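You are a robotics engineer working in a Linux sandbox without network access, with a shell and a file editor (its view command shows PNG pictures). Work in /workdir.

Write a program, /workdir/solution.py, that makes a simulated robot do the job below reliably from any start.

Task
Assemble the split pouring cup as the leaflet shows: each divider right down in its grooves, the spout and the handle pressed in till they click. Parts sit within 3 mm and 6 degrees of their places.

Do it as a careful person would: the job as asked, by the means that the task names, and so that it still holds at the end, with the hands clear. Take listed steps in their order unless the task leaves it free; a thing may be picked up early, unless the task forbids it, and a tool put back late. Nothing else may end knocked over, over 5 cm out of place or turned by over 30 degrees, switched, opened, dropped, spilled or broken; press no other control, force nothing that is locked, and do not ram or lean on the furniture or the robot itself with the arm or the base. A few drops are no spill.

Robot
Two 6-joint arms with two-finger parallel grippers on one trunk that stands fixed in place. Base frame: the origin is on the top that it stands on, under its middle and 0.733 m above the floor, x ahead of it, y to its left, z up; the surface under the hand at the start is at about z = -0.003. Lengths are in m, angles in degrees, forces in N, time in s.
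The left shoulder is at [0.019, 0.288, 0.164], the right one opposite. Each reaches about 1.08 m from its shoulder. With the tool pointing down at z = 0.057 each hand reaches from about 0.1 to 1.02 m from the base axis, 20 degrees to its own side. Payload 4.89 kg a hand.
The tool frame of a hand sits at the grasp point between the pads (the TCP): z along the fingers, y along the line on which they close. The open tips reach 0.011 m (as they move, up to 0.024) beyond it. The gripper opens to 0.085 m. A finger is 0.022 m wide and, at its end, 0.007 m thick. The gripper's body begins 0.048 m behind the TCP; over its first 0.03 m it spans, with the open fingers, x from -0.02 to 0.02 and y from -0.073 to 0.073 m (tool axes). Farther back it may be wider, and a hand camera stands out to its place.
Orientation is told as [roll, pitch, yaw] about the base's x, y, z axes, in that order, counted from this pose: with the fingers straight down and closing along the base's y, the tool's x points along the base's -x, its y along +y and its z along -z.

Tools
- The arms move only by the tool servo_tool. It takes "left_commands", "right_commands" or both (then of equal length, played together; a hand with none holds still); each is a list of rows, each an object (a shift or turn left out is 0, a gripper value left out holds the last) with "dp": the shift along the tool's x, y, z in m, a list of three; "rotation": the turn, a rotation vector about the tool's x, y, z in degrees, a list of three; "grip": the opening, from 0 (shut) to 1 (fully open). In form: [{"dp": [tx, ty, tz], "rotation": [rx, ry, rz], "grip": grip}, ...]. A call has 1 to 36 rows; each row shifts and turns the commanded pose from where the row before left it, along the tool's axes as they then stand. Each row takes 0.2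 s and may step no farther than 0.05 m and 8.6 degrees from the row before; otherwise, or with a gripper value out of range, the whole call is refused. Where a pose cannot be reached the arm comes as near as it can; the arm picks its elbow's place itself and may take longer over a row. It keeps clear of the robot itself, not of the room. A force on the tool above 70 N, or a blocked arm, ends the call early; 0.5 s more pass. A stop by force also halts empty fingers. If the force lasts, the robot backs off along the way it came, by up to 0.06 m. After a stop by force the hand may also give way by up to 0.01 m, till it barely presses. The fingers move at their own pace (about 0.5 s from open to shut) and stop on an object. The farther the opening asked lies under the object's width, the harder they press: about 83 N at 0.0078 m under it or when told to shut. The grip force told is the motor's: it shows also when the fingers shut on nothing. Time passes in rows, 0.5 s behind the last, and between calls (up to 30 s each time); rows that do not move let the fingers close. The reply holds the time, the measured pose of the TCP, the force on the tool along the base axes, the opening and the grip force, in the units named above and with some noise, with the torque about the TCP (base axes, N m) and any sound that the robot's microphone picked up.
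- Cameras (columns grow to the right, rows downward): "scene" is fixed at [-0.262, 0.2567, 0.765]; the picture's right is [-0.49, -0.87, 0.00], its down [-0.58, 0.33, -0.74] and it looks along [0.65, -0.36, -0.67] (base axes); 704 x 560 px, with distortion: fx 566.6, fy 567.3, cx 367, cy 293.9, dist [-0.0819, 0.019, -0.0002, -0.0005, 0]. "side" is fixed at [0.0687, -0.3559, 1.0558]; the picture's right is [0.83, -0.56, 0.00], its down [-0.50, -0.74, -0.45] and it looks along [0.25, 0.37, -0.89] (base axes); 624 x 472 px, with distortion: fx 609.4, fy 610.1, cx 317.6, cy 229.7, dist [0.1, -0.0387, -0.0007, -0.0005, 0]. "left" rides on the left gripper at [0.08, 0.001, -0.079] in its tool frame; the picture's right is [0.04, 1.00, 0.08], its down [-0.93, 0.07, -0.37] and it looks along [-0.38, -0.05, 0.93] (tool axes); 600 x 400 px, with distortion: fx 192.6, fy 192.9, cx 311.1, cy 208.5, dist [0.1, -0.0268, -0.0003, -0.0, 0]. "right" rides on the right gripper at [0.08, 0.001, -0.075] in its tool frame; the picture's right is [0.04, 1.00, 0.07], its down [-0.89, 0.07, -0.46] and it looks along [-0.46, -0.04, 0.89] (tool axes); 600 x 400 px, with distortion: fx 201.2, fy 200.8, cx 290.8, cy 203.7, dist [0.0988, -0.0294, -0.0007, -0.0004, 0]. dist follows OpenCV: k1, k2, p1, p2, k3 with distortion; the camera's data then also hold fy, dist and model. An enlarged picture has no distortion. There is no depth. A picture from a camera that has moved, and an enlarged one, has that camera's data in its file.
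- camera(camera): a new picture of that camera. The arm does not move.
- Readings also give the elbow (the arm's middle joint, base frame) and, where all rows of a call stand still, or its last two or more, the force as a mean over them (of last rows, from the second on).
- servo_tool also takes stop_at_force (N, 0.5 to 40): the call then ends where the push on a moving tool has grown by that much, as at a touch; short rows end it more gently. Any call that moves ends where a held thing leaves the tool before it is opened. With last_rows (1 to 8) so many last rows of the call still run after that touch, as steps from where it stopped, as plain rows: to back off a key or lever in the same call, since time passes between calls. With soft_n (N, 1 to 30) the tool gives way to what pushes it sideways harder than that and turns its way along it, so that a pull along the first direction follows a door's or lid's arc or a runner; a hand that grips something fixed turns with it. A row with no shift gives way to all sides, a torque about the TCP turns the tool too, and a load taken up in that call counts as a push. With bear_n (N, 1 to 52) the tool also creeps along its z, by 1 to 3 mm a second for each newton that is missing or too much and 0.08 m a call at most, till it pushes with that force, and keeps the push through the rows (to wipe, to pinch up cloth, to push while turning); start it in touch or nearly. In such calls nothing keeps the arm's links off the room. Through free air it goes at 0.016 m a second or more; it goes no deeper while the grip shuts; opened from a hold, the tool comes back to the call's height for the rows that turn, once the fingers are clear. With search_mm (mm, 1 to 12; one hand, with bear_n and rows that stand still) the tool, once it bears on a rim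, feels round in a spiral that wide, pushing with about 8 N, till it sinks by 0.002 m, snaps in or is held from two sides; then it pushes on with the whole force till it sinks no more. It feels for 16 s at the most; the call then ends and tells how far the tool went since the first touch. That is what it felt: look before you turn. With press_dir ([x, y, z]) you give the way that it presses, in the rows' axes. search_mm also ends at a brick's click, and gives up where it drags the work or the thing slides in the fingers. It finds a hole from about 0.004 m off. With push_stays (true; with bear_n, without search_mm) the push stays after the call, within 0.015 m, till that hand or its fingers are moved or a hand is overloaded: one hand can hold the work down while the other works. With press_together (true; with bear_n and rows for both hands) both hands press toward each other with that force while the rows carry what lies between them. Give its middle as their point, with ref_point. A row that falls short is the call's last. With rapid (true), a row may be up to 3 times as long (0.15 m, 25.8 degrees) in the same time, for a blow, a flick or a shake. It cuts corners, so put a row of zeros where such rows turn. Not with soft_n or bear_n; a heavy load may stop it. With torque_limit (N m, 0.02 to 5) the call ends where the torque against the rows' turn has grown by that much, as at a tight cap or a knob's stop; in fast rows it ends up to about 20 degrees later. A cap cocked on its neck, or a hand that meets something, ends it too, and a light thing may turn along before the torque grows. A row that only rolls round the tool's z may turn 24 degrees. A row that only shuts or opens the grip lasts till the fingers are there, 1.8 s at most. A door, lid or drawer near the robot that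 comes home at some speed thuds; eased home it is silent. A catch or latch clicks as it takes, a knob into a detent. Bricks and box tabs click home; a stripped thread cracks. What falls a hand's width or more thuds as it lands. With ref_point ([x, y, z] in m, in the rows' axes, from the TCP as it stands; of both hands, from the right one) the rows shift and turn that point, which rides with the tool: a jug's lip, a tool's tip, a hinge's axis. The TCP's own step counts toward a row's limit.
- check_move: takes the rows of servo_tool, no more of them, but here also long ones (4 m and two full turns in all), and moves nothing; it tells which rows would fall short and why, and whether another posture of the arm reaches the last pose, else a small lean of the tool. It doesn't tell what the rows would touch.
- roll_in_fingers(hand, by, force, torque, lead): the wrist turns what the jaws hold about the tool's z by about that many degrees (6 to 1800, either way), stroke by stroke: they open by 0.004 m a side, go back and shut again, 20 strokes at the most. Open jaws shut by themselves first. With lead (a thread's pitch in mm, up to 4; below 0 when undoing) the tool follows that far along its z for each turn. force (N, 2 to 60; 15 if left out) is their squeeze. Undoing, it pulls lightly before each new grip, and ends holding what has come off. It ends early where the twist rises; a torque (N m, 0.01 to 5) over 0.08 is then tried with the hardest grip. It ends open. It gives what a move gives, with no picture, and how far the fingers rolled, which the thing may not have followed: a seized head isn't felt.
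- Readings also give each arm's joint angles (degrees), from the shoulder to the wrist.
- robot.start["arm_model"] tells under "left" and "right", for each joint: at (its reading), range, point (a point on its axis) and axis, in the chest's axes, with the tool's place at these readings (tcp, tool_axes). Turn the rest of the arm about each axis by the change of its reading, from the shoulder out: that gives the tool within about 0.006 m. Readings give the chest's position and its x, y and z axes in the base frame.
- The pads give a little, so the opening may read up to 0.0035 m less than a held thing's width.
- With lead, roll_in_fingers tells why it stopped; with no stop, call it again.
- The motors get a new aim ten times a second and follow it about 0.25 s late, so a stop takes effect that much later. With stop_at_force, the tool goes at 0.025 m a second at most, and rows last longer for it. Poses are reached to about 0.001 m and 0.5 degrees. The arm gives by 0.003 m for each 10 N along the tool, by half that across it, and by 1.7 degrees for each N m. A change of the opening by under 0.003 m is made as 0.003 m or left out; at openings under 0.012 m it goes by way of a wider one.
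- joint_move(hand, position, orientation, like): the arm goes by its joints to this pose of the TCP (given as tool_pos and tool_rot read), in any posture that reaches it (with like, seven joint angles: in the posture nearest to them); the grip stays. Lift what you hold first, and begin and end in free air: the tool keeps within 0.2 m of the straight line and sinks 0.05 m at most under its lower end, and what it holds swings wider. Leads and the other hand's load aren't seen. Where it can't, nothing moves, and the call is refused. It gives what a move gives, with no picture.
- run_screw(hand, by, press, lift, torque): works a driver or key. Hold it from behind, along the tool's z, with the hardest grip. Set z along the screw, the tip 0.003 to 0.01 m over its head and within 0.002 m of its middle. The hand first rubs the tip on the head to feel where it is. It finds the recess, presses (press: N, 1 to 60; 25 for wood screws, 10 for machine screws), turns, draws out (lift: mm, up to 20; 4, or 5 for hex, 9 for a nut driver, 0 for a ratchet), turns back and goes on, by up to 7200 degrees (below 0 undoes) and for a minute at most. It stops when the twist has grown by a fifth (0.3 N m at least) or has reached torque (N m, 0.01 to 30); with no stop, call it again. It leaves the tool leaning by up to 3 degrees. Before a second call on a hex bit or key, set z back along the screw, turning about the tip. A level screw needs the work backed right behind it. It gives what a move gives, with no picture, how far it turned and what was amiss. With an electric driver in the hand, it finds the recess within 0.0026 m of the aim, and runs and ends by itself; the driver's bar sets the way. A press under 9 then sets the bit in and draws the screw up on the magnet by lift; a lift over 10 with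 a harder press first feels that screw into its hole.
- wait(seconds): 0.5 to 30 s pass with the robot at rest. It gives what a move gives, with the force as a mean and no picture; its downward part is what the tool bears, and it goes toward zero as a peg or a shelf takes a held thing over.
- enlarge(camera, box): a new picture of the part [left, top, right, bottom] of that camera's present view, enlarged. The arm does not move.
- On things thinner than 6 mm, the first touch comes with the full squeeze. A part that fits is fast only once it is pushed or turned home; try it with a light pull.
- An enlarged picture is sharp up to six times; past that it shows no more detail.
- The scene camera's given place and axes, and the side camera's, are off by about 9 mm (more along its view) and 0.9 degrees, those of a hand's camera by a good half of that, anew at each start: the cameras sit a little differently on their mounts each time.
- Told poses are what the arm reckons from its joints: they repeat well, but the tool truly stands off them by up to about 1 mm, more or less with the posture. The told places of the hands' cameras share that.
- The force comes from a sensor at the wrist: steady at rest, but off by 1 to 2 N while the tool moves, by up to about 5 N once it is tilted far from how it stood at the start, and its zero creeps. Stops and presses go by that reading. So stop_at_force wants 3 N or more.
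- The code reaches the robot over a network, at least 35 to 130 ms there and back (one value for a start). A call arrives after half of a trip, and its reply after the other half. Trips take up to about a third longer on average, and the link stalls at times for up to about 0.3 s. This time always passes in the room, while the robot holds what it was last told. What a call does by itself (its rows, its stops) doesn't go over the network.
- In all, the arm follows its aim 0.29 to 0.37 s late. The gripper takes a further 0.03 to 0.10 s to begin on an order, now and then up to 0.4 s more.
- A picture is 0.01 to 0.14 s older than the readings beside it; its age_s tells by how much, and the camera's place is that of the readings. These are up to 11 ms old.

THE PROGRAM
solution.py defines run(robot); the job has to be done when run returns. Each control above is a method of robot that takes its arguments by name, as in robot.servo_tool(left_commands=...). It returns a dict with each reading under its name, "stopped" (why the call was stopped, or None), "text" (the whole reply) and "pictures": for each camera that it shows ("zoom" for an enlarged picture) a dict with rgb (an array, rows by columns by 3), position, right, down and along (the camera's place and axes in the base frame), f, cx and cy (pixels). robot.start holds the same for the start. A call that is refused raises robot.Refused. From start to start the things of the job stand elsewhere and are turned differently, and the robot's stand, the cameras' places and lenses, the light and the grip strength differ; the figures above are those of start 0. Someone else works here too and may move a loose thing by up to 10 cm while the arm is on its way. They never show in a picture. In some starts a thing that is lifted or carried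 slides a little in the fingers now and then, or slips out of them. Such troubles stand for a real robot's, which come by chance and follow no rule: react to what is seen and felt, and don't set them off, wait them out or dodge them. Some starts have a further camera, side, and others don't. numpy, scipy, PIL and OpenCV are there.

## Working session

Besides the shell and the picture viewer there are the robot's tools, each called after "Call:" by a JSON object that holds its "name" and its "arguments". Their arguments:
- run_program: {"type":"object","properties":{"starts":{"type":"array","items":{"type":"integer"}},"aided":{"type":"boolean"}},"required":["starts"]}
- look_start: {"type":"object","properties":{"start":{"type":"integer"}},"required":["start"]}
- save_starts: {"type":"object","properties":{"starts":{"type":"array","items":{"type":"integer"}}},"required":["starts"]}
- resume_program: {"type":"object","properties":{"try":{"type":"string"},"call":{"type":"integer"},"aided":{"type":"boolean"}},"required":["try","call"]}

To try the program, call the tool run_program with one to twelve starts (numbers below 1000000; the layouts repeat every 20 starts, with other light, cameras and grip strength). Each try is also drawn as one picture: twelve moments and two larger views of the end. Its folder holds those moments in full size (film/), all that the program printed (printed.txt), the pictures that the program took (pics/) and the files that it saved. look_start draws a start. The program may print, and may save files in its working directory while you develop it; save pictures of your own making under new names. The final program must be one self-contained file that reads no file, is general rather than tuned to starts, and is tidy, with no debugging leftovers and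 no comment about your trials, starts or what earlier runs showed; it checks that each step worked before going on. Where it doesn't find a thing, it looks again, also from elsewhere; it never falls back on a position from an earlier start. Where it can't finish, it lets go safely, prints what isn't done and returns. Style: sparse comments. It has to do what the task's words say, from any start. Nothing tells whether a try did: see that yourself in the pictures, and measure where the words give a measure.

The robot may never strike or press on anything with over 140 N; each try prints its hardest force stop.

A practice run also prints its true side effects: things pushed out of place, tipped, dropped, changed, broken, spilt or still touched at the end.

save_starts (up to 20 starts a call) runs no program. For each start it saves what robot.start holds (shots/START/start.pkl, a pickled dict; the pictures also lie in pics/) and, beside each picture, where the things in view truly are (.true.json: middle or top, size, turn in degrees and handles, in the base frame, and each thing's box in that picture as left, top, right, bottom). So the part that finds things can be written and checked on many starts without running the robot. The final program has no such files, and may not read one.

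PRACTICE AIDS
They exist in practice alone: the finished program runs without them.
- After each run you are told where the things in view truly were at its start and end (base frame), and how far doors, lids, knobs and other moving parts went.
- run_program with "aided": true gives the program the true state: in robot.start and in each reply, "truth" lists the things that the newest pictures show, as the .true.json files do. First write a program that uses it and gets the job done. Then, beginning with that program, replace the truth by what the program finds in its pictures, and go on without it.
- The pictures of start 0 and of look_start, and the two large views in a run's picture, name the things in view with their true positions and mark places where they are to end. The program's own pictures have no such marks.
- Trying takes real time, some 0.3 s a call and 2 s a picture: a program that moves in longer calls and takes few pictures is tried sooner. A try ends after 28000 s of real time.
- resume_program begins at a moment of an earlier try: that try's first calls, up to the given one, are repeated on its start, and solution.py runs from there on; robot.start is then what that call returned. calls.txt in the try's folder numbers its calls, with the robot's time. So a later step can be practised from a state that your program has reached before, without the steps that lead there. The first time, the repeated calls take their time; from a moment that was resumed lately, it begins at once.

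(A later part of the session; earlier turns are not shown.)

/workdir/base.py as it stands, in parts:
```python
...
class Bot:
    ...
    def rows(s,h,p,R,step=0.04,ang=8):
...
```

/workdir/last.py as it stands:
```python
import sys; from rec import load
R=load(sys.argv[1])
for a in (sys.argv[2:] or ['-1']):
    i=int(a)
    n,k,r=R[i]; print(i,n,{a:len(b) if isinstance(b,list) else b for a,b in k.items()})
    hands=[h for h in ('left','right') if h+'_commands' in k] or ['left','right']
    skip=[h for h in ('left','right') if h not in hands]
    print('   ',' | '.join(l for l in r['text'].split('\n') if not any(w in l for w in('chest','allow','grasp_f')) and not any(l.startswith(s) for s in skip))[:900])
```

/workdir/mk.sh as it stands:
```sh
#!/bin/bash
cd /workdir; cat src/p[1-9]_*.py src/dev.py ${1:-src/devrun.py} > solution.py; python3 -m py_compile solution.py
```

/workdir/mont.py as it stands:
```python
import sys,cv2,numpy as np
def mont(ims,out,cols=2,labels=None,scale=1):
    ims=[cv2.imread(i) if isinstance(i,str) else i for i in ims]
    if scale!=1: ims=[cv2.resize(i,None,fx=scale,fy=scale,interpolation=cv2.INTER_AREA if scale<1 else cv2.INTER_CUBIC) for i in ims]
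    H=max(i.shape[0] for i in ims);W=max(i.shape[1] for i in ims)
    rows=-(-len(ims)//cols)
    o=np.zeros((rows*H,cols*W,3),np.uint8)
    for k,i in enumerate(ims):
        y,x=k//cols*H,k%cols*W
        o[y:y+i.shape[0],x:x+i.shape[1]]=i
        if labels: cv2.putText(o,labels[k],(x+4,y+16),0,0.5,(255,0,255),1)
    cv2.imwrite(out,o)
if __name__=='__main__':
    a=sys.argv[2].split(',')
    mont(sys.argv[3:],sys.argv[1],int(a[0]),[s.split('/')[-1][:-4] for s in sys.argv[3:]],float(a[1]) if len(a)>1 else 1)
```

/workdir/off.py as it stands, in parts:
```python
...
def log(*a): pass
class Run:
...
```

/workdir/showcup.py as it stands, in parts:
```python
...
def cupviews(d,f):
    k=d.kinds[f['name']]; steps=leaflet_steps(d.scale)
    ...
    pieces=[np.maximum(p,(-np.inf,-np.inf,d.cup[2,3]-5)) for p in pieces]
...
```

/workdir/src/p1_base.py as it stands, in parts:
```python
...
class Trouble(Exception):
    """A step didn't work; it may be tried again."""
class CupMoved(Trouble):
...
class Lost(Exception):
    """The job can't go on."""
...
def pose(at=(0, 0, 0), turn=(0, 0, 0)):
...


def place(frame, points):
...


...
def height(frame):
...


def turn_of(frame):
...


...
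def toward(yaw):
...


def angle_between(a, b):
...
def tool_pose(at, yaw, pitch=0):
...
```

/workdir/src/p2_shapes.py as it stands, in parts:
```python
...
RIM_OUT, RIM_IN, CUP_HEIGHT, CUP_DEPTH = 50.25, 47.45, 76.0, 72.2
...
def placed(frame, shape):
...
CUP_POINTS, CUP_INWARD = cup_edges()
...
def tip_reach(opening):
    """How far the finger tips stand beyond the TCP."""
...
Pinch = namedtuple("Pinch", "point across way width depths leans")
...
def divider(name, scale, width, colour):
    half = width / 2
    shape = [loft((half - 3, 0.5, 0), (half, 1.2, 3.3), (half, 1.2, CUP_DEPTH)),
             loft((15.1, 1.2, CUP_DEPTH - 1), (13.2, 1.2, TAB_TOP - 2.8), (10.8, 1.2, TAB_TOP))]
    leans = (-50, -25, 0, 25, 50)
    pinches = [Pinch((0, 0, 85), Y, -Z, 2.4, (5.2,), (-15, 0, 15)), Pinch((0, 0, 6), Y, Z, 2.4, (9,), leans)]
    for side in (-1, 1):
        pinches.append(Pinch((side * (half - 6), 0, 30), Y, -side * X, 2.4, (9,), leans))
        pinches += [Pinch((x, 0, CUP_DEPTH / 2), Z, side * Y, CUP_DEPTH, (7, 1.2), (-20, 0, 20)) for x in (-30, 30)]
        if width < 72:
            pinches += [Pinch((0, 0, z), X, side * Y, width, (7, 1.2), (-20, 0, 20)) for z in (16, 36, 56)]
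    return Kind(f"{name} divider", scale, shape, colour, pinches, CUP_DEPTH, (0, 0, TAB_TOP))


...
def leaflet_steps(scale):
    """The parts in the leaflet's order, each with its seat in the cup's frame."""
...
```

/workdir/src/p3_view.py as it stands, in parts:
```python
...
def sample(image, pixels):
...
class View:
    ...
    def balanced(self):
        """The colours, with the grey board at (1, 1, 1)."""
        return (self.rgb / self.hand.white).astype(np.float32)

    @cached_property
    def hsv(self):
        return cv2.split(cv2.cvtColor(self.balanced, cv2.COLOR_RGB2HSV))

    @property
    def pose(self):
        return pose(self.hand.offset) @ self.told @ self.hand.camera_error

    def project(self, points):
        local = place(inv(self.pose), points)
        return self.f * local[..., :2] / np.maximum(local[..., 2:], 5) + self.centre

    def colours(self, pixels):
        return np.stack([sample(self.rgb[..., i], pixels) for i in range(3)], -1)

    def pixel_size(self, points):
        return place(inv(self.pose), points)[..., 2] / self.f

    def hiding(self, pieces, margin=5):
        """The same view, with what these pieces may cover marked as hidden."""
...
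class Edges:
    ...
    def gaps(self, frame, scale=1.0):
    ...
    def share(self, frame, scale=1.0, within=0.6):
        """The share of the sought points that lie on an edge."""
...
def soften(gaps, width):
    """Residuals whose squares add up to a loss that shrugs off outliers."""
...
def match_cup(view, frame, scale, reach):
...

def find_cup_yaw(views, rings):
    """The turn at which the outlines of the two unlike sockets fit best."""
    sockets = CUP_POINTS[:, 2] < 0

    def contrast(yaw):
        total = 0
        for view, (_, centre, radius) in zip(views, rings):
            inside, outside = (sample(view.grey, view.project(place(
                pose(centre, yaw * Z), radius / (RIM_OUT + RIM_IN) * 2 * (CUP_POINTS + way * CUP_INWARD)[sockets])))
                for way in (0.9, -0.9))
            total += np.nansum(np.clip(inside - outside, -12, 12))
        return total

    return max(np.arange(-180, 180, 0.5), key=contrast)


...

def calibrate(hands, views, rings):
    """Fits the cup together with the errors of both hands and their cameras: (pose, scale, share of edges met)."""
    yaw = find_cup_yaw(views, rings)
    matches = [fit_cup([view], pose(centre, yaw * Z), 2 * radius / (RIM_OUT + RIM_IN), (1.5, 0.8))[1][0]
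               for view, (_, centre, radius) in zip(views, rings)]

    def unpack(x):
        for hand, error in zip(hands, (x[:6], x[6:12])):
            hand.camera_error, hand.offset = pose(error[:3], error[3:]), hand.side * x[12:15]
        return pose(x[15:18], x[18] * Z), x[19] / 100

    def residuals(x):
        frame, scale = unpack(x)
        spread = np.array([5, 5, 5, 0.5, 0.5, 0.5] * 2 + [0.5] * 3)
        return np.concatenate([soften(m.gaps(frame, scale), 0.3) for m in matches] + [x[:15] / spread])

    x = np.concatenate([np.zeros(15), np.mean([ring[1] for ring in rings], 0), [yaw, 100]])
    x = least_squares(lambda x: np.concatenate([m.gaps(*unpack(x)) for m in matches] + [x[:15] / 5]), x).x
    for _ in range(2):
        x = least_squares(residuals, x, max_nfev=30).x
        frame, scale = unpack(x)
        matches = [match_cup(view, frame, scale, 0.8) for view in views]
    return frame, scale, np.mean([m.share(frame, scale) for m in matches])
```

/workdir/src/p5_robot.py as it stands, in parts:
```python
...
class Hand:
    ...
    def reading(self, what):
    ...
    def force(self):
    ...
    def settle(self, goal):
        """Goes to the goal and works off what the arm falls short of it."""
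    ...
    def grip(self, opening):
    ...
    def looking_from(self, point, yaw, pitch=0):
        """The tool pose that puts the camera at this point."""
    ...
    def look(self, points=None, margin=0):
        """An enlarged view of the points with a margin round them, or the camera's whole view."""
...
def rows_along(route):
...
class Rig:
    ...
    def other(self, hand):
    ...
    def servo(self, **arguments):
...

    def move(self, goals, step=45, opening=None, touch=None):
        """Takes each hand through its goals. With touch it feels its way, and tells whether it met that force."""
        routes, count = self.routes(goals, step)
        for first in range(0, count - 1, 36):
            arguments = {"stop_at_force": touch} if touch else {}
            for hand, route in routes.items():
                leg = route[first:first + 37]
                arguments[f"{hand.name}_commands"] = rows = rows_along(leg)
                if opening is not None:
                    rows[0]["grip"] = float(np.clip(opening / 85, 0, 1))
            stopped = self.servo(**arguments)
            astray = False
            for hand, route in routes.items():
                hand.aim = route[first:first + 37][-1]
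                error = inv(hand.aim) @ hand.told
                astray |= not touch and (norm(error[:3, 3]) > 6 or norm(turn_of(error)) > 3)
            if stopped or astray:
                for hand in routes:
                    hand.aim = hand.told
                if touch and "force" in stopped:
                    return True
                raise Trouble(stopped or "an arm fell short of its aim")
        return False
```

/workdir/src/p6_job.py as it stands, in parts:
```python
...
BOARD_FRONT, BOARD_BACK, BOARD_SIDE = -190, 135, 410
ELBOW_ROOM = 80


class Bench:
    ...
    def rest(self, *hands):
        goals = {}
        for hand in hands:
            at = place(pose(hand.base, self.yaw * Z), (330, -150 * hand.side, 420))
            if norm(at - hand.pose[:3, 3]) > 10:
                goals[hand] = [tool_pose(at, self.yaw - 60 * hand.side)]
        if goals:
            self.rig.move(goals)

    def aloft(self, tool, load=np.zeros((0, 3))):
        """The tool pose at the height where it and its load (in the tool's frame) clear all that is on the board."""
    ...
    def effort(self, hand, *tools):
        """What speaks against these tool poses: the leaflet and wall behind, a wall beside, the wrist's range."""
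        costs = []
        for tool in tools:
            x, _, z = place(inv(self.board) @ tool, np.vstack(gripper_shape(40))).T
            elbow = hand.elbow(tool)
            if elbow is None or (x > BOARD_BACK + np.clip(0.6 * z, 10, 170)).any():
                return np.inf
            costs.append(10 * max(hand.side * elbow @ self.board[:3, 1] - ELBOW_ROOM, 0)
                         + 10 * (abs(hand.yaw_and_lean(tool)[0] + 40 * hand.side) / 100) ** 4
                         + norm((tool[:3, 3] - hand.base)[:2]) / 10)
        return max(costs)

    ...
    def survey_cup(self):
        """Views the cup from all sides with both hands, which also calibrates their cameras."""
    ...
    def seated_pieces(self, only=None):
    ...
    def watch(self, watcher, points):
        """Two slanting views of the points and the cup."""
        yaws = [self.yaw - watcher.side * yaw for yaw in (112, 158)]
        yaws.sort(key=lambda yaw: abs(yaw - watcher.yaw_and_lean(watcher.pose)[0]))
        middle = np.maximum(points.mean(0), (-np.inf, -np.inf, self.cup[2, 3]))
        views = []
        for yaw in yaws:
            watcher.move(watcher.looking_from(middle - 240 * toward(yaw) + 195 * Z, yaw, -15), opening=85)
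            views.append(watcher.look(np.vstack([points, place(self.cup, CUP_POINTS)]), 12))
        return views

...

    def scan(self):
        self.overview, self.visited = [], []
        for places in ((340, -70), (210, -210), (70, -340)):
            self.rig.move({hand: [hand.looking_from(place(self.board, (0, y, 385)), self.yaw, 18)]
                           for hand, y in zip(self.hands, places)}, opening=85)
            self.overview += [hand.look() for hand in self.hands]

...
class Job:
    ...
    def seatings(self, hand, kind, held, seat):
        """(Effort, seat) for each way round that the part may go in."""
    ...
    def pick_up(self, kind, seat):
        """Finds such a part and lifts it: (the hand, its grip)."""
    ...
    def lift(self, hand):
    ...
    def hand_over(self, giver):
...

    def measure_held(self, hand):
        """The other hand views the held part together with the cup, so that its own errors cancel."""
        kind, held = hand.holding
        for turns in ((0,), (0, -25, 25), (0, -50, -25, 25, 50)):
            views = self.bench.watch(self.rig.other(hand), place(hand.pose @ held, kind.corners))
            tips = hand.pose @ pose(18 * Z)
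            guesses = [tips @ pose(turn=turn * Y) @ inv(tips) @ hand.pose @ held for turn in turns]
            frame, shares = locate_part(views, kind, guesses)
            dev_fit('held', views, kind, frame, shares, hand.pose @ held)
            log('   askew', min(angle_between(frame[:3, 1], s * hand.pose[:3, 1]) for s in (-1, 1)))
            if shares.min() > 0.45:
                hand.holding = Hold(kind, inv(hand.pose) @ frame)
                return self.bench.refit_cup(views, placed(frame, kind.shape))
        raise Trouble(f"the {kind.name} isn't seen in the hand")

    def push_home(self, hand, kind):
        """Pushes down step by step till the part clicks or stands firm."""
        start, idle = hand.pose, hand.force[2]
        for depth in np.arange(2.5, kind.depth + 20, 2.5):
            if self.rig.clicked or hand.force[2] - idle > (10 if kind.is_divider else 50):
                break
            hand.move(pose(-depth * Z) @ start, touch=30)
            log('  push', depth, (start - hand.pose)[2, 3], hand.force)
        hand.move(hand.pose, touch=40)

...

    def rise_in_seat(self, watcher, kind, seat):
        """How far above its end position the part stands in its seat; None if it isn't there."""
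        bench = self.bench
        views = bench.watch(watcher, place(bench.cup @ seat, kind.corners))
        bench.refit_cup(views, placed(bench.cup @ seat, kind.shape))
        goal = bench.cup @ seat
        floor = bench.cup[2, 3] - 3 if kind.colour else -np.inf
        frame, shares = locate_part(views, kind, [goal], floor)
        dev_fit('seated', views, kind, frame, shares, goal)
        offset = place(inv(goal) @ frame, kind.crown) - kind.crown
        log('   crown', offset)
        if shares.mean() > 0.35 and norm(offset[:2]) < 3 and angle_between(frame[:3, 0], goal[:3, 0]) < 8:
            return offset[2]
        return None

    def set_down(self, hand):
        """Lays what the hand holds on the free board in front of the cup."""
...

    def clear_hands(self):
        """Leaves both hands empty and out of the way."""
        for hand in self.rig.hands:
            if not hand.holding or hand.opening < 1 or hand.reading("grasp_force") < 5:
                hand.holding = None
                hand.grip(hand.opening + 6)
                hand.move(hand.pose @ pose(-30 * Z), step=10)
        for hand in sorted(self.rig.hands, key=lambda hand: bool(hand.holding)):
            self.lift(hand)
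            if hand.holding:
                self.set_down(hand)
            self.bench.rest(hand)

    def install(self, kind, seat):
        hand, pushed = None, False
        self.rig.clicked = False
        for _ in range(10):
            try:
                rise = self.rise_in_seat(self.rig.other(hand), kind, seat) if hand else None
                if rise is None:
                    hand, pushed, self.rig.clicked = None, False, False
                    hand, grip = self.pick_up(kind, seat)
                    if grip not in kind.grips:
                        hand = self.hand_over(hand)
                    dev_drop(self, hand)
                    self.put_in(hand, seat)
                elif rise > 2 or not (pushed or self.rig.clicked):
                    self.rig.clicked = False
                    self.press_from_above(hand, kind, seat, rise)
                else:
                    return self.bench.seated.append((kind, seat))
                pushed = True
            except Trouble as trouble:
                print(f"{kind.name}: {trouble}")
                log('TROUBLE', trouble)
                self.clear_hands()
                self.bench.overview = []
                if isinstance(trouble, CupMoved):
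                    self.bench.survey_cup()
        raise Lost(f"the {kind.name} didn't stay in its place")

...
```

```bash
cd /workdir && cat room2.py | head -40; python3 room2.py 2>&1 | tail -24; for x in "012_start0 172 173" "012_start57 174 175" "012_start3 164 165" "010_start57 147 148"; do python3 last.py $x | cut -c1-130; done
```

```text
import pickle,numpy as np,cv2,sys
from base import *; from tl import truth
def ik(side,p,R):
    z=R[:,2]; W=p-242.4*z; S=np.array([60,side*420,164.]); d=W-S
    r=np.hypot(*d[:2]); a=np.arctan2(d[1],d[0])+side*np.arcsin(133.3/r)
    f=np.array([np.cos(a),np.sin(a),0]); n=np.cross([0,0,1],f)
    ax=np.cross(z,n); ax*=np.sign(ax@f); ax/=np.linalg.norm(ax)
    w=d-100*ax; u,v=w@f,w[2]; L=np.hypot(u,v)
    t=np.arctan2(v,u)+np.arccos(np.clip((425**2+L*L-392**2)/(2*425*L),-1,1))
    return S+425*(np.cos(t)*f+[0,0,np.sin(t)])-side*7*n,L
print(ik(-1,np.array([193.8,-142.4,152.5]),R0))
for s in range(20):
    d=pickle.load(open(f'shots/{s}/start.pkl','rb')); T=truth(s); t=[t for t in T if 'pouring' in t['name']][0]; l=[t for t in T if 'leaflet' in t['name']][0]
    yaw=t['yaw']+180; B=Rz(yaw); c=np.array(t['centre']); c[2]=l['foot_top_z'][0]
    ys=np.arange(-0.55,-0.9,-0.004); ws=[]
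    for cam,p in d['pictures'].items():
        u,v=np.meshgrid(ys,np.arange(0.3,-0.3,-0.01)); P=c+u[...,None]*B[:,1]+v[...,None]*B[:,0]
        uv=project(p,P).astype(np.float32); q=P-p['position']; uv[np.linalg.norm(q,axis=2)>1.9*(q@p['along'])]=-9
        S=cv2.remap(cv2.cvtColor(p['rgb'],cv2.COLOR_RGB2HSV)[...,1].astype(np.float32),uv[...,0],uv[...,1],cv2.INTER_LINEAR,borderValue=np.nan)
        g=np.nansum(np.clip(S[:,:-4]-S[:,4:],-40,40),0); ws.append((g.max(),ys[g.argmax()+2]))
    wall=max(ws)[1]*1000; c*=1000; o=[]
    for t in sorted([t for t in T if ('div' in t['name'] or 'spout' in t['name']) and t['centre'][1]*1000<c[1]],key=lambda t:t['name']):
        p=np.array(t['centre'])*1000; p[2]=t['foot_top_z'][1]*1000+10
        cl=lambda R:min((ik(-1,p+[0,0,h],R)[0]-c)@B[:,1]-wall-50 for h in(0,100))
        o.append(f"{t['name'][:6]} {cl(R0):4.0f} lean{cl(rmat([0,25,yaw])):4.0f} L{ik(1,p+[0,0,100],R0)[1]:4.0f}")
    print(f'{s:2d} wall {wall:.0f} base {(np.array([60,-420,0])-c)@B[:,1]:.0f} |',' | '.join(o))
(array([ -87.51489457, -528.95040357,  547.46207823]), np.float64(291.4481635484664))
 0 wall -718 base -291 | cup sp  415 lean 391 L 656 | medium  422 lean 380 L 771 | narrow  385 lean 384 L 651 | wide d  403 lean 382 L 710
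 1 wall -582 base -368 | cup sp  150 lean 164 L 635 | medium  188 lean 167 L 769 | narrow  157 lean 174 L 650 | wide d  172 lean 171 L 708
 2 wall -666 base -483 | cup sp   26 lean  89 L 546 | medium  109 lean 129 L 689 | narrow   91 lean 135 L 579 | wide d   84 lean 124 L 633
 3 wall -738 base -407 | cup sp  204 lean 255 L 606 | medium  296 lean 290 L 750 | narrow  250 lean 283 L 644 | wide d  263 lean 282 L 697
 4 wall -742 base -377 | cup sp  252 lean 294 L 648 | medium  355 lean 329 L 785 | narrow  279 lean 311 L 680 | wide d  308 lean 318 L 732
 5 wall -558 base -507 | cup sp -149 lean -87 L 517 | medium  -94 lean -37 L 658 | narrow  -79 lean -26 L 557 | wide d -106 lean -44 L 607
 6 wall -726 base -327 | cup sp  366 lean 358 L 653 | medium  387 lean 352 L 781 | narrow  349 lean 356 L 658 | wide d  367 lean 354 L 718
 7 wall -702 base -334 | cup sp  320 lean 323 L 618 | medium  340 lean 317 L 736 | narrow  316 lean 327 L 621 | wide d  328 lean 323 L 678
 8 wall -722 base -440 | cup sp  165 lean 214 L 573 | medium  233 lean 237 L 725 | narrow  211 lean 245 L 619 | wide d  212 lean 236 L 671
 9 wall -706 base -355 | cup sp  296 lean 305 L 623 | medium  312 lean 297 L 752 | narrow  302 lean 315 L 636 | wide d  308 lean 306 L 693
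10 wall -694 base -497 | cup sp  110 lean 151 L 531 | medium  141 lean 157 L 668 | narrow  156 lean 187 L 561 | wide d  141 lean 168 L 613
11 wall -726 base -314 | cup sp  374 lean 370 L 633 | medium  406 lean 368 L 760 | narrow  362 lean 368 L 641 | wide d  382 lean 367 L 700
12 wall -738 base -433 | cup sp  161 lean 219 L 597 | medium  265 lean 263 L 738 | narrow  214 lean 253 L 626 | wide d  224 lean 251 L 680
13 wall -706 base -452 | cup sp  127 lean 180 L 583 | medium  195 lean 207 L 720 | narrow  178 lean 215 L 620 | wide d  175 lean 205 L 669
14 wall -710 base -386 | cup sp  234 lean 266 L 600 | medium  289 lean 279 L 738 | narrow  262 lean 285 L 627 | wide d  272 lean 281 L 682
15 wall -702 base -541 | cup sp  -24 lean  19 L 478 | medium  -24 lean  49 L 618 | narrow   34 lean  82 L 518 | wide d  -10 lean  53 L 567
16 wall -734 base -374 | cup sp  291 lean 311 L 612 | medium  324 lean 312 L 740 | narrow  307 lean 325 L 629 | wide d  314 lean 318 L 683
17 wall -746 base -521 | cup sp   81 lean 138 L 537 | medium  132 lean 166 L 684 | narrow  145 lean 188 L 583 | wide d  125 lean 169 L 632
18 wall -666 base -510 | cup sp  -40 lean  16 L 504 | medium    6 lean  65 L 655 | narrow   24 lean  77 L 556 | wide d   -4 lean  59 L 604
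19 wall -734 base -525 | cup sp   17 lean  74 L 507 | medium   56 lean 116 L 652 | narrow   85 lean 135 L 552 | wide d   53 lean 114 L 600
172 servo_tool {'right_commands': 3}
    time_s: 249.4 | right_tool_pos: [0.366, -0.2038, 0.1171] | right_tool_rot: [0.2, 0.0, 14.8] | right_force: [-0.1, 2.1, -0.1] |
173 servo_tool {'stop_at_force': 12, 'right_commands': 7}
    time_s: 251.6 | right_tool_pos: [0.3653, -0.2049, 0.1429] | right_tool_rot: [-0.1, 0.0, 14.9] | right_force: [0.4, -0.2, -0.9]
174 servo_tool {'right_commands': 3}
    time_s: 246.1 | right_tool_pos: [0.3655, -0.1138, 0.1232] | right_tool_rot: [0.1, -0.1, -8.5] | right_force: [0.3, 0.9, 0.3] |
175 servo_tool {'stop_at_force': 12, 'right_commands': 7}
    time_s: 247.6 | right_tool_pos: [0.3654, -0.1138, 0.1447] | right_tool_rot: [-0.1, -0.1, -8.5] | right_force: [0.2, -0.6, -0.4
164 servo_tool {'stop_at_force': 12, 'right_commands': 7}
    time_s: 226.4 | right_tool_pos: [0.361, -0.3229, 0.1428] | right_tool_rot: [-0.2, -0.2, -4.2] | right_force: [0.3, -0.3, 0.4] 
165 servo_tool {'right_commands': 5}
    time_s: 227.7 | right_tool_pos: [0.3601, -0.3226, 0.215] | right_tool_rot: [-0.2, -0.3, -4.2] | right_force: [-0.8, -0.2, -0.1
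147 servo_tool {'left_commands': 3}
    time_s: 225.0 | left_tool_pos: [0.427, 0.2868, 0.2367] | left_tool_rot: [0.0, 0.1, -8.6] | left_force: [0.5, 0.3, -0.9] | left
148 servo_tool {'left_commands': 12}
    time_s: 227.3 | left_tool_pos: [0.3744, 0.1073, 0.236] | left_tool_rot: [-1.0, 0.3, -77.6] | left_force: [0.3, 0.2, 0.3] | lef
```

```bash
cd /workdir && cat > ed.py <<'EOF'
def sub(f,old,new):
    p=f'/workdir/src/{f}.py'; s=open(p).read()
    assert s.count(old)==1,(s.count(old),old)
    open(p,'w').write(s.replace(old,new))
def between(f,a,b,new):
    """replace from the start of a up to (not including) b"""
    p=f'/workdir/src/{f}.py'; s=open(p).read()
    assert s.count(a)==1,(s.count(a),a)
    i=s.index(a); j=s.index(b,i) if b else len(s)
    open(p,'w').write(s[:i]+new+s[j:])
EOF
python3 - <<'EOF'
from ed import *
sub('p2_shapes',"Pinch((0, 0, 85), Y, -Z, 2.4, (5.2,), (-15, 0, 15))","Pinch((0, 0, 83), Y, -Z, 2.4, (8.5,), (-15, 0, 15))")

between('p3_view',"def find_cup_yaw(","def calibrate(",'''def find_cup_turn(views, frames, scales, turns):
    """The turn of these frames, one for each view, at which the outlines of the two unlike sockets fit best."""
    sockets = CUP_POINTS[:, 2] < 0

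    def contrast(turn):
        total = 0
        for view, frame, scale in zip(views, frames, scales):
            frame = frame @ pose(turn=turn * Z)
            inside, outside = (view.project(place(frame, scale * (CUP_POINTS + way * CUP_INWARD)[sockets]))
                               for way in (0.9, -0.9))
            steps = sample(view.grey, inside) - sample(view.grey, outside)
            total += np.nansum(np.clip(steps, -12, 12) * (1 - sample(view.hidden, inside)))
        return total

    return max(turns, key=contrast)


def fit_cup(views, frame, scale, reaches, turning=True):
    """Shifts and turns the upright cup onto its edges: (pose, the matched edges of each view)."""
    for reach in reaches:
        matches = [match_cup(view, frame, scale, reach) for view in views]

        def residuals(x):
            trial = frame @ pose(x[:3], turning * x[3] * Z)
            return np.concatenate([soften(m.gaps(trial, scale), reach / 5) for m in matches] + [0.05 * x])

        x = least_squares(residuals, np.zeros(4), max_nfev=20).x
        frame = frame @ pose(x[:3], x[3] * Z)
    return frame, matches


''')
sub('p3_view','''    yaw = find_cup_yaw(views, rings)
    matches = [fit_cup([view], pose(centre, yaw * Z), 2 * radius / (RIM_OUT + RIM_IN), (1.5, 0.8))[1][0]
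               for view, (_, centre, radius) in zip(views, rings)]
''','''    _, centres, radii = zip(*rings)
    scales = 2 * np.array(radii) / (RIM_OUT + RIM_IN)
    yaw = find_cup_turn(views, [pose(centre) for centre in centres], scales, np.arange(-180, 180, 0.5))
    matches = [fit_cup([view], pose(centre, yaw * Z), scale, (1.5, 0.8))[1][0]
               for view, centre, scale in zip(views, centres, scales)]
''')
sub('p3_view',"np.mean([ring[1] for ring in rings], 0)","np.mean(centres, 0)")

sub('p5_robot','''    @property
    def pieces(self):''','''    @property
    def shortfall(self):
        """How far the tool is off its aim, beyond what the force on it explains; a degree counts as 2 mm."""
        error = inv(self.aim) @ self.told
        return max(norm(error[:3, 3]), 2 * norm(turn_of(error))) - norm(self.force)

    @property
    def pieces(self):''')
between('p5_robot',"    def move(self, goals, step=45",None,'''    def follow(self, goals, step, opening, touch):
        routes, count = self.routes(goals, step)
        for first in range(0, count - 1, 36):
            arguments = {"stop_at_force": touch} if touch else {}
            for hand, route in routes.items():
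                leg = route[first:first + 37]
                arguments[f"{hand.name}_commands"] = rows = rows_along(leg)
                if opening is not None:
                    rows[0]["grip"] = float(np.clip(opening / 85, 0, 1))
            stopped = self.servo(**arguments)
            for hand, route in routes.items():
                hand.aim = route[first:first + 37][-1]
            shortfall = max(hand.shortfall for hand in routes)
            if stopped or shortfall > 4:
                for hand in routes:
                    hand.aim = hand.told
                return stopped, shortfall
        return None, 0

    def move(self, goals, step=45, opening=None, touch=None, leeway=0):
        """Takes each hand through its goals. With touch it feels its way, and tells whether it met that force."""
        stopped, shortfall = self.follow(goals, step, opening, touch)
        if not stopped and 0 < shortfall < 40:
            log('SHORT', shortfall)
            stopped, shortfall = self.follow({hand: way[-1:] for hand, way in goals.items()}, step, None, touch)
        if stopped and touch and "force" in stopped:
            return True
        if stopped or shortfall > leeway:
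            raise Trouble(stopped or "an arm fell short of its aim")
        return False
''')

sub('p6_job',"ELBOW_ROOM = 80\n","ELBOW_BEYOND_BASE, ELBOW_BEYOND_CUP = 80, 590\n")
sub('p6_job',"            self.rig.move(goals)\n","            self.rig.move(goals, leeway=100)\n")
sub('p6_job',"            costs.append(10 * max(hand.side * elbow @ self.board[:3, 1] - ELBOW_ROOM, 0)\n",
"            costs.append(10 * max(hand.side * elbow @ self.board[:3, 1] - room, 0)\n")
sub('p6_job','''        costs = []
''','''        room = max(ELBOW_BEYOND_BASE, ELBOW_BEYOND_CUP - abs(place(inv(self.board), hand.base)[1]))
        costs = []
''')
between('p6_job',"            watcher.move(watcher.looking_from(middle - 240","    def scan(self)",'''            post = watcher.looking_from(middle - 240 * toward(yaw) + 195 * Z, yaw, -15)
            watcher.move(post, opening=85, leeway=60)
            views.append(watcher.look(np.vstack([points, place(self.cup, CUP_POINTS)]), 12))
        watcher.move(pose(-80 * toward(yaws[1])) @ watcher.pose, leeway=60)
        return views

    def refit_cup(self, views, pieces, turning=True):
        """Takes the cup's pose anew from these views, in which the pieces hide some of it."""
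        pieces = [np.maximum(piece, (-np.inf, -np.inf, self.cup[2, 3] - 5)) for piece in pieces + self.seated_pieces()]
        views = [view.hiding(pieces) for view in views]
        cup, matches = fit_cup(views, self.cup, self.scale, (2.2, 1.5, 0.8), turning=False)
        if turning:
            turn = find_cup_turn(views, [cup] * 2, [self.scale] * 2, np.arange(-25, 25, 0.5))
            cup, matches = fit_cup(views, cup @ pose(turn=turn * Z), self.scale, (1.5, 0.8))
        log('cup moved', (inv(self.cup) @ cup)[:3, 3], turn_of(inv(self.cup) @ cup)[2], np.array([m.share(cup, self.scale) for m in matches]))
        if min(m.share(cup, self.scale) for m in matches) < 0.5:
            raise CupMoved("the cup isn't where it was")
        self.cup = cup

''')
sub('p6_job',"    def measure_held(self, hand):","    def measure_held(self, hand, turning):")
sub('p6_job',"return self.bench.refit_cup(views, placed(frame, kind.shape))","return self.bench.refit_cup(views, placed(frame, kind.shape), turning)")
between('p6_job',"    def push_home(","    def rise_in_seat(",'''    def push_home(self, hand, kind, home):
        """Pushes down step by step till the part clicks or stands firm."""
        start, idle = hand.pose, hand.force[2]
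        for depth in np.arange(2.5, kind.depth + 20, 2.5):
            limit = 55 if not kind.is_divider else 25 if height(hand.pose) > height(home) + 1.5 else 10
            if self.rig.clicked or hand.force[2] - idle > limit:
                break
            hand.move(pose(-depth * Z) @ start, touch=30)
            log('  push', depth, (start - hand.pose)[2, 3], hand.force)
        hand.move(hand.pose)

    def put_in(self, hand, seat):
        bench, kind = self.bench, hand.holding.kind
        seat = self.seatings(hand, kind, hand.holding.held, seat)[0][1]

        def tool(rise, aside=0 * Z):
            return bench.cup @ seat @ pose(rise * Z + aside) @ inv(hand.holding.held)

        for aside in 1.5 * np.array([0 * Y, 0 * Y, Y, -Y, X, -X]):
            hand.move(bench.aloft(tool(0), place(hand.holding.held, kind.corners)))
            self.measure_held(hand, turning=True)
            hand.move(tool(kind.depth + 24))
            hand.settle(tool(kind.depth + 9))
            self.measure_held(hand, turning=False)  # this low, the hand shades the sockets
            hand.settle(tool(kind.depth + 4, aside))
            hand.move(tool(-2, aside), step=2.5 if kind.is_divider else 1.5, touch=5)
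            log('down', height(hand.pose) - height(tool(0)), hand.force)
            if height(hand.pose) < height(tool(kind.depth - 6)):
                break
            hand.move(pose(10 * Z) @ hand.pose, step=5)
        else:
            raise Trouble(f"the {kind.name} doesn't go in")
        self.push_home(hand, kind, tool(0))
        hand.holding = None
        hand.grip(hand.opening + 3.5)
        log('released', hand.opening, hand.force)
        hand.move(pose(10 * Z) @ hand.pose, step=3)
        hand.move(pose(20 * Z) @ hand.pose, step=5, opening=hand.opening + 4)
        hand.move(pose(90 * Z) @ hand.pose)

    def press_from_above(self, hand, kind, seat, rise):
        home = tool_pose(place(self.bench.cup @ seat, kind.crown) + tip_reach(0) * Z, self.bench.yaw)
        hand.move(pose((rise + 60) * Z) @ home, pose((rise + 10) * Z) @ home, step=25, opening=0)
        hand.move(pose(-2 * Z) @ home, step=2, touch=5)
        self.push_home(hand, kind, home)
        hand.move(pose(100 * Z) @ hand.pose, step=25)

''')
EOF
cat > evalcup.py <<'EOF'
from off import *
from showcup import cupviews
def refit(V,cup,sc,turning):
    cup,M=fit_cup(V,cup,sc,(2.2,1.5,.8),False)
    if turning:
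        t=find_cup_turn(V,[cup]*2,[sc]*2,np.arange(-25,25,.5)); cup,M=fit_cup(V,cup@pose(turn=t*Z),sc,(1.5,.8))
    return cup,M
for run in sys.argv[1:]:
    d=Run(run); cup=d.cup; out=[]; prev=None
    for f in d.fits:
        turning=not(prev=='held' and f['tag']=='held'); prev=f['tag']
        if f['tag'] in('held','seated') and turning:
            V=cupviews(d,f)
            new,M=refit(V,cup,d.scale,turning)
            alt=[turn_of(inv(new)@refit(V,cup@pose((1.5,-1.5,0),t*Z),d.scale,turning)[0])[2] for t in(-10.2,15.3)]
            cup=new
            out.append(f"{f['name'][:2]}{f['tag'][0]} {turn_of(inv(d.cup)@cup)[2]:.1f}"+(f"({alt[0]:.1f},{alt[1]:.1f})" if max(np.abs(alt))>.25 else '')+f"/{min(m.share(cup,d.scale) for m in M):.1f}")
    print(run,' '.join(out))
EOF
python3 evalcup.py 012_start35 012_start3 012_start0 012_start57
```

```text
012_start35 wih 0.0/0.9 wis 0.4/0.9 meh 0.3/0.9 mes 0.5/0.9 meh 0.5/0.9 mes 0.4/0.9 nah 0.2/0.9 nas 0.4/0.9 nah 0.5/0.9 nas 0.6/0.9 sph 0.5/0.9 sps 0.7/0.9 hah 0.8/0.9
012_start3 wih 0.0/0.9 wis 0.1/0.9 meh 0.2/0.9 mes 0.3/0.9 meh 0.3/0.9 mes 1.1/0.9 nah 1.3/0.9 nas 1.2/1.0 nah 1.1/0.9 nas 1.0/0.9 sph 1.0/0.9 sps 1.1/0.9
012_start0 wih -0.0/1.0 wis 0.1/0.9 meh 0.1/1.0 mes -0.4/0.9 meh -0.4/1.0 mes 0.1/0.9 nah 0.1/0.9 nas 0.8/0.9 nah 0.7/0.9 nas 1.4/0.9 sph 1.4/1.0 sps 1.4/1.0 hah 1.5/0.9 has -2.3/0.9
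012_start57 wih -0.1/0.9 wis 0.1/0.9 meh 0.2/0.9 mes 0.1/0.9 meh 0.2/0.9 mes -0.8/0.9 nah -0.9/0.9 nas -1.4/0.9 nah -1.3/0.9 nas -2.2/0.9 sph -2.3/0.9 sps -2.1/0.9 hah -2.1/1.0 has -20.2(0.0,14.3)/0.7
```

```bash
cd /workdir && python3 - <<'EOF'
from ed import *
sub('p6_job',"        bench.refit_cup(views, placed(bench.cup @ seat, kind.shape))\n","        bench.refit_cup(views, placed(bench.cup @ seat, kind.shape), turning=kind.is_divider)\n")
sub('p6_job',"    def refit_cup(self, views, pieces, turning=True):","    def refit_cup(self, views, pieces, turning):")
sub('p6_job','''        if shares.mean() > 0.35 and norm(offset[:2]) < 3 and angle_between(frame[:3, 0], goal[:3, 0]) < 8:
            return offset[2]
        return None
''','''        near = norm(offset[:2]) < (3 if kind.is_divider else 7) and norm(turn_of(inv(goal) @ frame)) < 12
        return offset[2] if near and shares.mean() > 0.35 else None
''')
between('p6_job',"    def clear_hands(",None,'''    def clear_hands(self):
        """Leaves both hands empty and out of the way."""
        for hand in self.rig.hands:
            if not hand.holding or hand.opening < 1 or hand.reading("grasp_force") < 5:
                hand.holding = None
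                hand.grip(hand.opening + 6)
                hand.move(hand.pose @ pose(-30 * Z), step=10, leeway=30)
        for hand in sorted(self.rig.hands, key=lambda hand: bool(hand.holding)):
            self.lift(hand)
            if hand.holding:
                self.set_down(hand)
            self.bench.rest(hand)

    def recover(self, trouble):
        self.clear_hands()
        self.bench.overview = []
        if isinstance(trouble, CupMoved):
            self.bench.survey_cup()

    def install(self, kind, seat):
        hand, pushed, trouble = None, False, None
        for _ in range(12):
            try:
                if trouble:
                    trouble = self.recover(trouble)
                rise = self.rise_in_seat(self.rig.other(hand), kind, seat) if hand else None
                if rise is None:
                    hand, pushed, self.rig.clicked = None, False, False
                    hand, grip = self.pick_up(kind, seat)
                    if grip not in kind.grips:
                        hand = self.hand_over(hand)
                    dev_drop(self, hand, seat)
                    self.put_in(hand, seat)
                elif rise > 2 or not (pushed or self.rig.clicked):
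                    self.rig.clicked = False
                    self.press_from_above(hand, kind, seat, rise)
                else:
                    return self.bench.seated.append((kind, seat))
                pushed = True
            except Trouble as new:
                trouble = new
                print(f"{kind.name}: {trouble}")
                log('TROUBLE', trouble)
        raise Lost(f"the {kind.name} didn't stay in its place")

    def withdraw(self):
        for _ in range(3):
            try:
                return self.clear_hands()
            except (Trouble, self.rig.robot.Refused) as trouble:
                print(f"While withdrawing: {trouble}")


def run(robot):
    job = Job(dev_robot(robot))
    bench = job.bench
    try:
        bench.survey_cup()
        for kind, seat in dev_steps(leaflet_steps(bench.scale)):
            job.install(kind, seat)
        print("The cup is assembled.")
    except (Trouble, Lost, robot.Refused) as trouble:
        undone = [kind.name for kind, _ in leaflet_steps(1)[len(bench.seated):]]
        print(f"Stopped: {trouble}. Not in place: {', '.join(undone)}.")
        log('LOST', trouble)
    if bench.cup is not None:
        job.withdraw()
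''')
EOF
cat > src/devrun.py <<'EOF'
dev_robot = Recorder
def dev_steps(steps): return steps
def dev_drop(job, hand, seat): pass
EOF
cat > mkdrop.py <<'EOF'
"""mkdrop.py 'steps expr' 'drop-prob dict' lo hi"""
import sys,os
open('src/devdrop.py','w').write(f'''dev_robot = Recorder
_rng = np.random.default_rng(); _seen = []
def dev_steps(steps): return {sys.argv[1]}
def dev_drop(job, hand, seat):
    if any(seat is s for s in _seen): return
    _seen.append(seat); kind, held = hand.holding
    if _rng.random() >= ({sys.argv[2]}).get(kind.name[0], 0): return
    seat = job.seatings(hand, kind, held, seat)[0][1]
    route = hand.route([job.bench.aloft(job.bench.cup @ seat @ inv(held), place(held, kind.corners))], 25)
    t = _rng.uniform({sys.argv[3]}, {sys.argv[4]}); n = int(np.clip(round(t * (len(route) - 1)), 1, len(route) - 1))
    rows = rows_along(route[:n + 1]) + [{{}}]; rows[-2]['grip'] = (hand.opening + 8) / 85
    job.rig.servo(**{{hand.name + '_commands': rows}}); hand.aim = route[n]; hand.grip(0)
    raise Trouble(f"test drop at {{t:.2f}}")
''')
os.system('./mk.sh src/devdrop.py')
EOF
./mk.sh && python3 -c "import solution"
```

```text
(no output)
```

Call:
{"name": "run_program", "arguments": {"starts": [3,35,18,15,2,5]}}

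```text
start 3: the program ran to its end; ended at 1558 s after 989 calls; force stops 0; side effects: none; picture: runs/013_start3/film.png
truly, at the start (base frame, m): wide divider middle [0.367, -0.258, 0.06], turned -94.0 degrees; medium divider middle [0.394, 0.12, 0.06], turned -94.0 degrees; medium divider middle [0.362, -0.323, 0.06], turned -94.0 degrees; narrow divider middle [0.371, -0.193, 0.06], turned -94.0 degrees; narrow divider middle [0.399, 0.185, 0.06], turned -94.0 degrees; cup spout middle [0.261, -0.212, 0.049], turned 46.0 degrees; cup handle middle [0.282, 0.173, 0.053], turned -169.0 degrees; split cup leaflet middle [0.614, -0.052, 0.131], turned -94.0 degrees; split pouring cup middle [0.383, -0.035, 0.05], turned 176.0 degrees; split cup work board middle [0.355, -0.033, 0.036], turned -94.0 degrees
truly, at the end (base frame, m): wide divider middle [0.383, -0.029, 0.067], turned -3.0 degrees; medium divider middle [0.367, -0.028, 0.067], turned 177.0 degrees; medium divider middle [0.398, -0.03, 0.068], turned -3.0 degrees; narrow divider middle [0.262, 0.02, 0.014], turned -80.0 degrees; narrow divider middle [0.352, -0.027, 0.067], turned 176.0 degrees; cup spout middle [0.261, -0.212, 0.049], turned 46.0 degrees; cup handle middle [0.282, 0.173, 0.053], turned -169.0 degrees
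narrow divider: stopped in row 8 (right hand): the held thing left the tool; the commanded pose is now the measured one
narrow divider: the cup isn't where it was
narrow divider: the cup wasn't found
narrow divider: the cup isn't where it was
narrow divider: the cup wasn't found
narrow divider: the cup isn't where it was
narrow divider: the cup wasn't found
narrow divider: the cup isn't where it was
narrow divider: the cup wasn't found
narrow divider: the cup isn't where it was
narrow divider: the cup wasn't found
narrow divider: the cup isn't where it was
Stopped: the narrow divider didn't stay in its place. Not in place: narrow divider, spout, handle.

start 35: the program ran to its end; ended at 804 s after 510 calls; force stops 0; side effects: none; picture: runs/013_start35/film.png
truly, at the start (base frame, m): wide divider middle [0.25, -0.151, 0.056], turned -104.0 degrees; medium divider middle [0.343, 0.235, 0.056], turned -104.0 degrees; medium divider middle [0.235, -0.216, 0.056], turned -104.0 degrees; narrow divider middle [0.266, -0.085, 0.056], turned -104.0 degrees; narrow divider middle [0.359, 0.301, 0.056], turned -104.0 degrees; cup spout middle [0.154, -0.095, 0.044], turned -144.0 degrees; cup handle middle [0.237, 0.308, 0.048], turned -179.0 degrees; split cup leaflet middle [0.53, 0.022, 0.123], turned -104.0 degrees; split pouring cup middle [0.305, 0.076, 0.045], turned 166.0 degrees
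truly, at the end (base frame, m): wide divider middle [0.172, 0.057, 0.007], turned -114.0 degrees; medium divider middle [0.343, 0.236, 0.056], turned -104.0 degrees; medium divider middle [0.235, -0.216, 0.056], turned -104.0 degrees; narrow divider middle [0.266, -0.084, 0.056], turned -104.0 degrees; narrow divider middle [0.359, 0.302, 0.056], turned -104.0 degrees; cup spout middle [0.154, -0.095, 0.044], turned -144.0 degrees; cup handle middle [0.237, 0.308, 0.048], turned -179.0 degrees
wide divider: stopped in row 12 (left hand): the held thing left the tool; the commanded pose is now the measured one
wide divider: the wide divider isn't seen in the hand
wide divider: the wide divider isn't seen in the hand
wide divider: the finger tips didn't get down beside the part
wide divider: the wide divider isn't seen in the hand
wide divider: the cup isn't where it was
wide divider: the cup isn't where it was
wide divider: the cup isn't where it was
wide divider: the cup isn't where it was
wide divider: the cup isn't where it was
wide divider: the cup isn't where it was
wide divider: the cup isn't where it was
Stopped: the wide divider didn't stay in its place. Not in place: wide divider, medium divider, medium divider, narrow divider, narrow divider, spout, handle.

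start 18: the program ran to its end; ended at 621 s after 444 calls; force stops 3, the hardest at 77 N; side effects: none; picture: runs/013_start18/film.png
truly, at the start (base frame, m): wide divider middle [0.275, -0.186, 0.058], turned -104.0 degrees; medium divider middle [0.37, 0.195, 0.058], turned -104.0 degrees; medium divider middle [0.259, -0.251, 0.058], turned -104.0 degrees; narrow divider middle [0.291, -0.121, 0.058], turned -104.0 degrees; narrow divider middle [0.386, 0.26, 0.058], turned -104.0 degrees; cup spout middle [0.175, -0.12, 0.046], turned 36.0 degrees; cup handle middle [0.265, 0.268, 0.05], turned -179.0 degrees; split cup leaflet middle [0.555, -0.018, 0.126], turned -104.0 degrees; split pouring cup middle [0.331, 0.038, 0.047], turned 166.0 degrees; split cup work board middle [0.303, 0.045, 0.032], turned -104.0 degrees
truly, at the end (base frame, m): wide divider middle [0.217, -0.057, 0.01], turned -68.0 degrees; medium divider middle [0.367, 0.193, 0.058], turned -104.0 degrees; medium divider middle [0.254, -0.253, 0.058], turned -104.0 degrees; narrow divider middle [0.287, -0.123, 0.058], turned -104.0 degrees; narrow divider middle [0.383, 0.258, 0.058], turned -104.0 degrees; cup spout middle [0.198, -0.158, 0.028], turned 44.0 degrees; cup handle middle [0.263, 0.267, 0.05], turned -179.0 degrees
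wide divider: stopped in row 4 (left hand): the held thing left the tool; the commanded pose is now the measured one
wide divider: stopped in row 11 (left hand): the held thing left the tool; the commanded pose is now the measured one
wide divider: stopped in row 2 (right hand): the force on the tool passed its limit at 77 N (the readings are from after the stop); the commanded pose is now the measured one
wide divider: stopped in row 2 (right hand): the force on the tool passed its limit at 75 N (the readings are from after the stop); the commanded pose is now the measured one
wide divider: the finger tips didn't get down beside the part
wide divider: the wide divider isn't seen in the hand
wide divider: the grip missed
wide divider: the grip missed
wide divider: the wide divider isn't seen in the hand
wide divider: stopped in row 2 (left hand): the force on the tool passed its limit at 75 N (the readings are from after the stop); the commanded pose is now the measured one
wide divider: the finger tips didn't get down beside the part
wide divider: the finger tips didn't get down beside the part
Stopped: the wide divider didn't stay in its place. Not in place: wide divider, medium divider, medium divider, narrow divider, narrow divider, spout, handle.

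start 15: the program ran to its end; ended at 541 s after 370 calls; force stops 0; side effects: none; picture: runs/013_start15/film.png
truly, at the start (base frame, m): wide divider middle [0.25, -0.151, 0.056], turned -104.0 degrees; medium divider middle [0.343, 0.235, 0.056], turned -104.0 degrees; medium divider middle [0.235, -0.216, 0.056], turned -104.0 degrees; narrow divider middle [0.266, -0.085, 0.056], turned -104.0 degrees; narrow divider middle [0.359, 0.301, 0.056], turned -104.0 degrees; cup spout middle [0.154, -0.095, 0.044], turned -144.0 degrees; cup handle middle [0.237, 0.308, 0.048], turned -179.0 degrees; split cup leaflet middle [0.53, 0.022, 0.123], turned -104.0 degrees; split pouring cup middle [0.305, 0.076, 0.045], turned 166.0 degrees
truly, at the end (base frame, m): wide divider middle [0.305, 0.076, 0.056], turned 167.0 degrees; medium divider middle [0.289, 0.08, 0.056], turned 167.0 degrees; medium divider middle [0.321, 0.072, 0.056], turned 167.0 degrees; narrow divider middle [0.274, 0.083, 0.056], turned 167.0 degrees; narrow divider middle [0.336, 0.069, 0.056], turned 167.0 degrees; cup spout middle [0.289, 0.006, 0.079], turned 169.0 degrees; cup handle middle [0.322, 0.151, 0.058], turned 167.0 degrees
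The cup is assembled.

start 2: the program ran to its end; ended at 431 s after 295 calls; force stops 0; side effects: none; picture: runs/013_start2/film.png
truly, at the start (base frame, m): wide divider middle [0.333, -0.195, 0.059], turned -94.0 degrees; medium divider middle [0.361, 0.211, 0.059], turned -94.0 degrees; medium divider middle [0.328, -0.264, 0.059], turned -94.0 degrees; narrow divider middle [0.338, -0.126, 0.059], turned -94.0 degrees; narrow divider middle [0.366, 0.281, 0.059], turned -94.0 degrees; cup spout middle [0.226, -0.155, 0.047], turned -134.0 degrees; cup handle middle [0.241, 0.267, 0.051], turned -169.0 degrees; split cup leaflet middle [0.592, 0.013, 0.125], turned -94.0 degrees; split pouring cup middle [0.35, 0.044, 0.048], turned 176.0 degrees; split cup work board middle [0.32, 0.046, 0.033], turned -94.0 degrees
truly, at the end (base frame, m): wide divider middle [0.35, 0.044, 0.059], turned -6.0 degrees; medium divider middle [0.367, 0.042, 0.059], turned 174.0 degrees; medium divider middle [0.334, 0.045, 0.059], turned -6.0 degrees; narrow divider middle [0.502, -0.158, 0.032], turned -4.0 degrees; narrow divider middle [0.51, 0.056, 0.023], turned 176.0 degrees; cup spout middle [0.226, -0.155, 0.047], turned -134.0 degrees; cup handle middle [0.241, 0.267, 0.051], turned -169.0 degrees
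Stopped: the narrow divider can't be gripped where it lies. Not in place: narrow divider, narrow divider, spout, handle.

start 5: the program ran to its end; ended at 298 s after 220 calls; force stops 0; side effects: none; picture: runs/013_start5/film.png
truly, at the start (base frame, m): wide divider middle [0.278, -0.19, 0.055], turned -104.0 degrees; medium divider middle [0.373, 0.191, 0.055], turned -104.0 degrees; medium divider middle [0.262, -0.255, 0.055], turned -104.0 degrees; narrow divider middle [0.294, -0.124, 0.055], turned -104.0 degrees; narrow divider middle [0.389, 0.256, 0.055], turned -104.0 degrees; cup spout middle [0.184, -0.134, 0.043], turned -144.0 degrees; cup handle middle [0.268, 0.264, 0.047], turned -179.0 degrees; split cup leaflet middle [0.558, -0.021, 0.123], turned -104.0 degrees; split pouring cup middle [0.334, 0.034, 0.044], turned 166.0 degrees; split cup work board middle [0.306, 0.041, 0.03], turned -104.0 degrees
truly, at the end (base frame, m): wide divider middle [0.333, 0.035, 0.055], turned 166.0 degrees; medium divider middle [0.318, 0.038, 0.055], turned 166.0 degrees; medium divider middle [0.009, 0.098, -0.008], turned 169.0 degrees; narrow divider middle [0.294, -0.124, 0.055], turned -104.0 degrees; narrow divider middle [0.389, 0.256, 0.055], turned -104.0 degrees; cup spout middle [0.184, -0.134, 0.043], turned -144.0 degrees; cup handle middle [0.268, 0.264, 0.047], turned -179.0 degrees
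medium divider: an arm fell short of its aim
medium divider: stopped in row 11 (right hand): the held thing left the tool; the commanded pose is now the measured one
Stopped: no medium divider was found. Not in place: medium divider, narrow divider, narrow divider, spout, handle.
```

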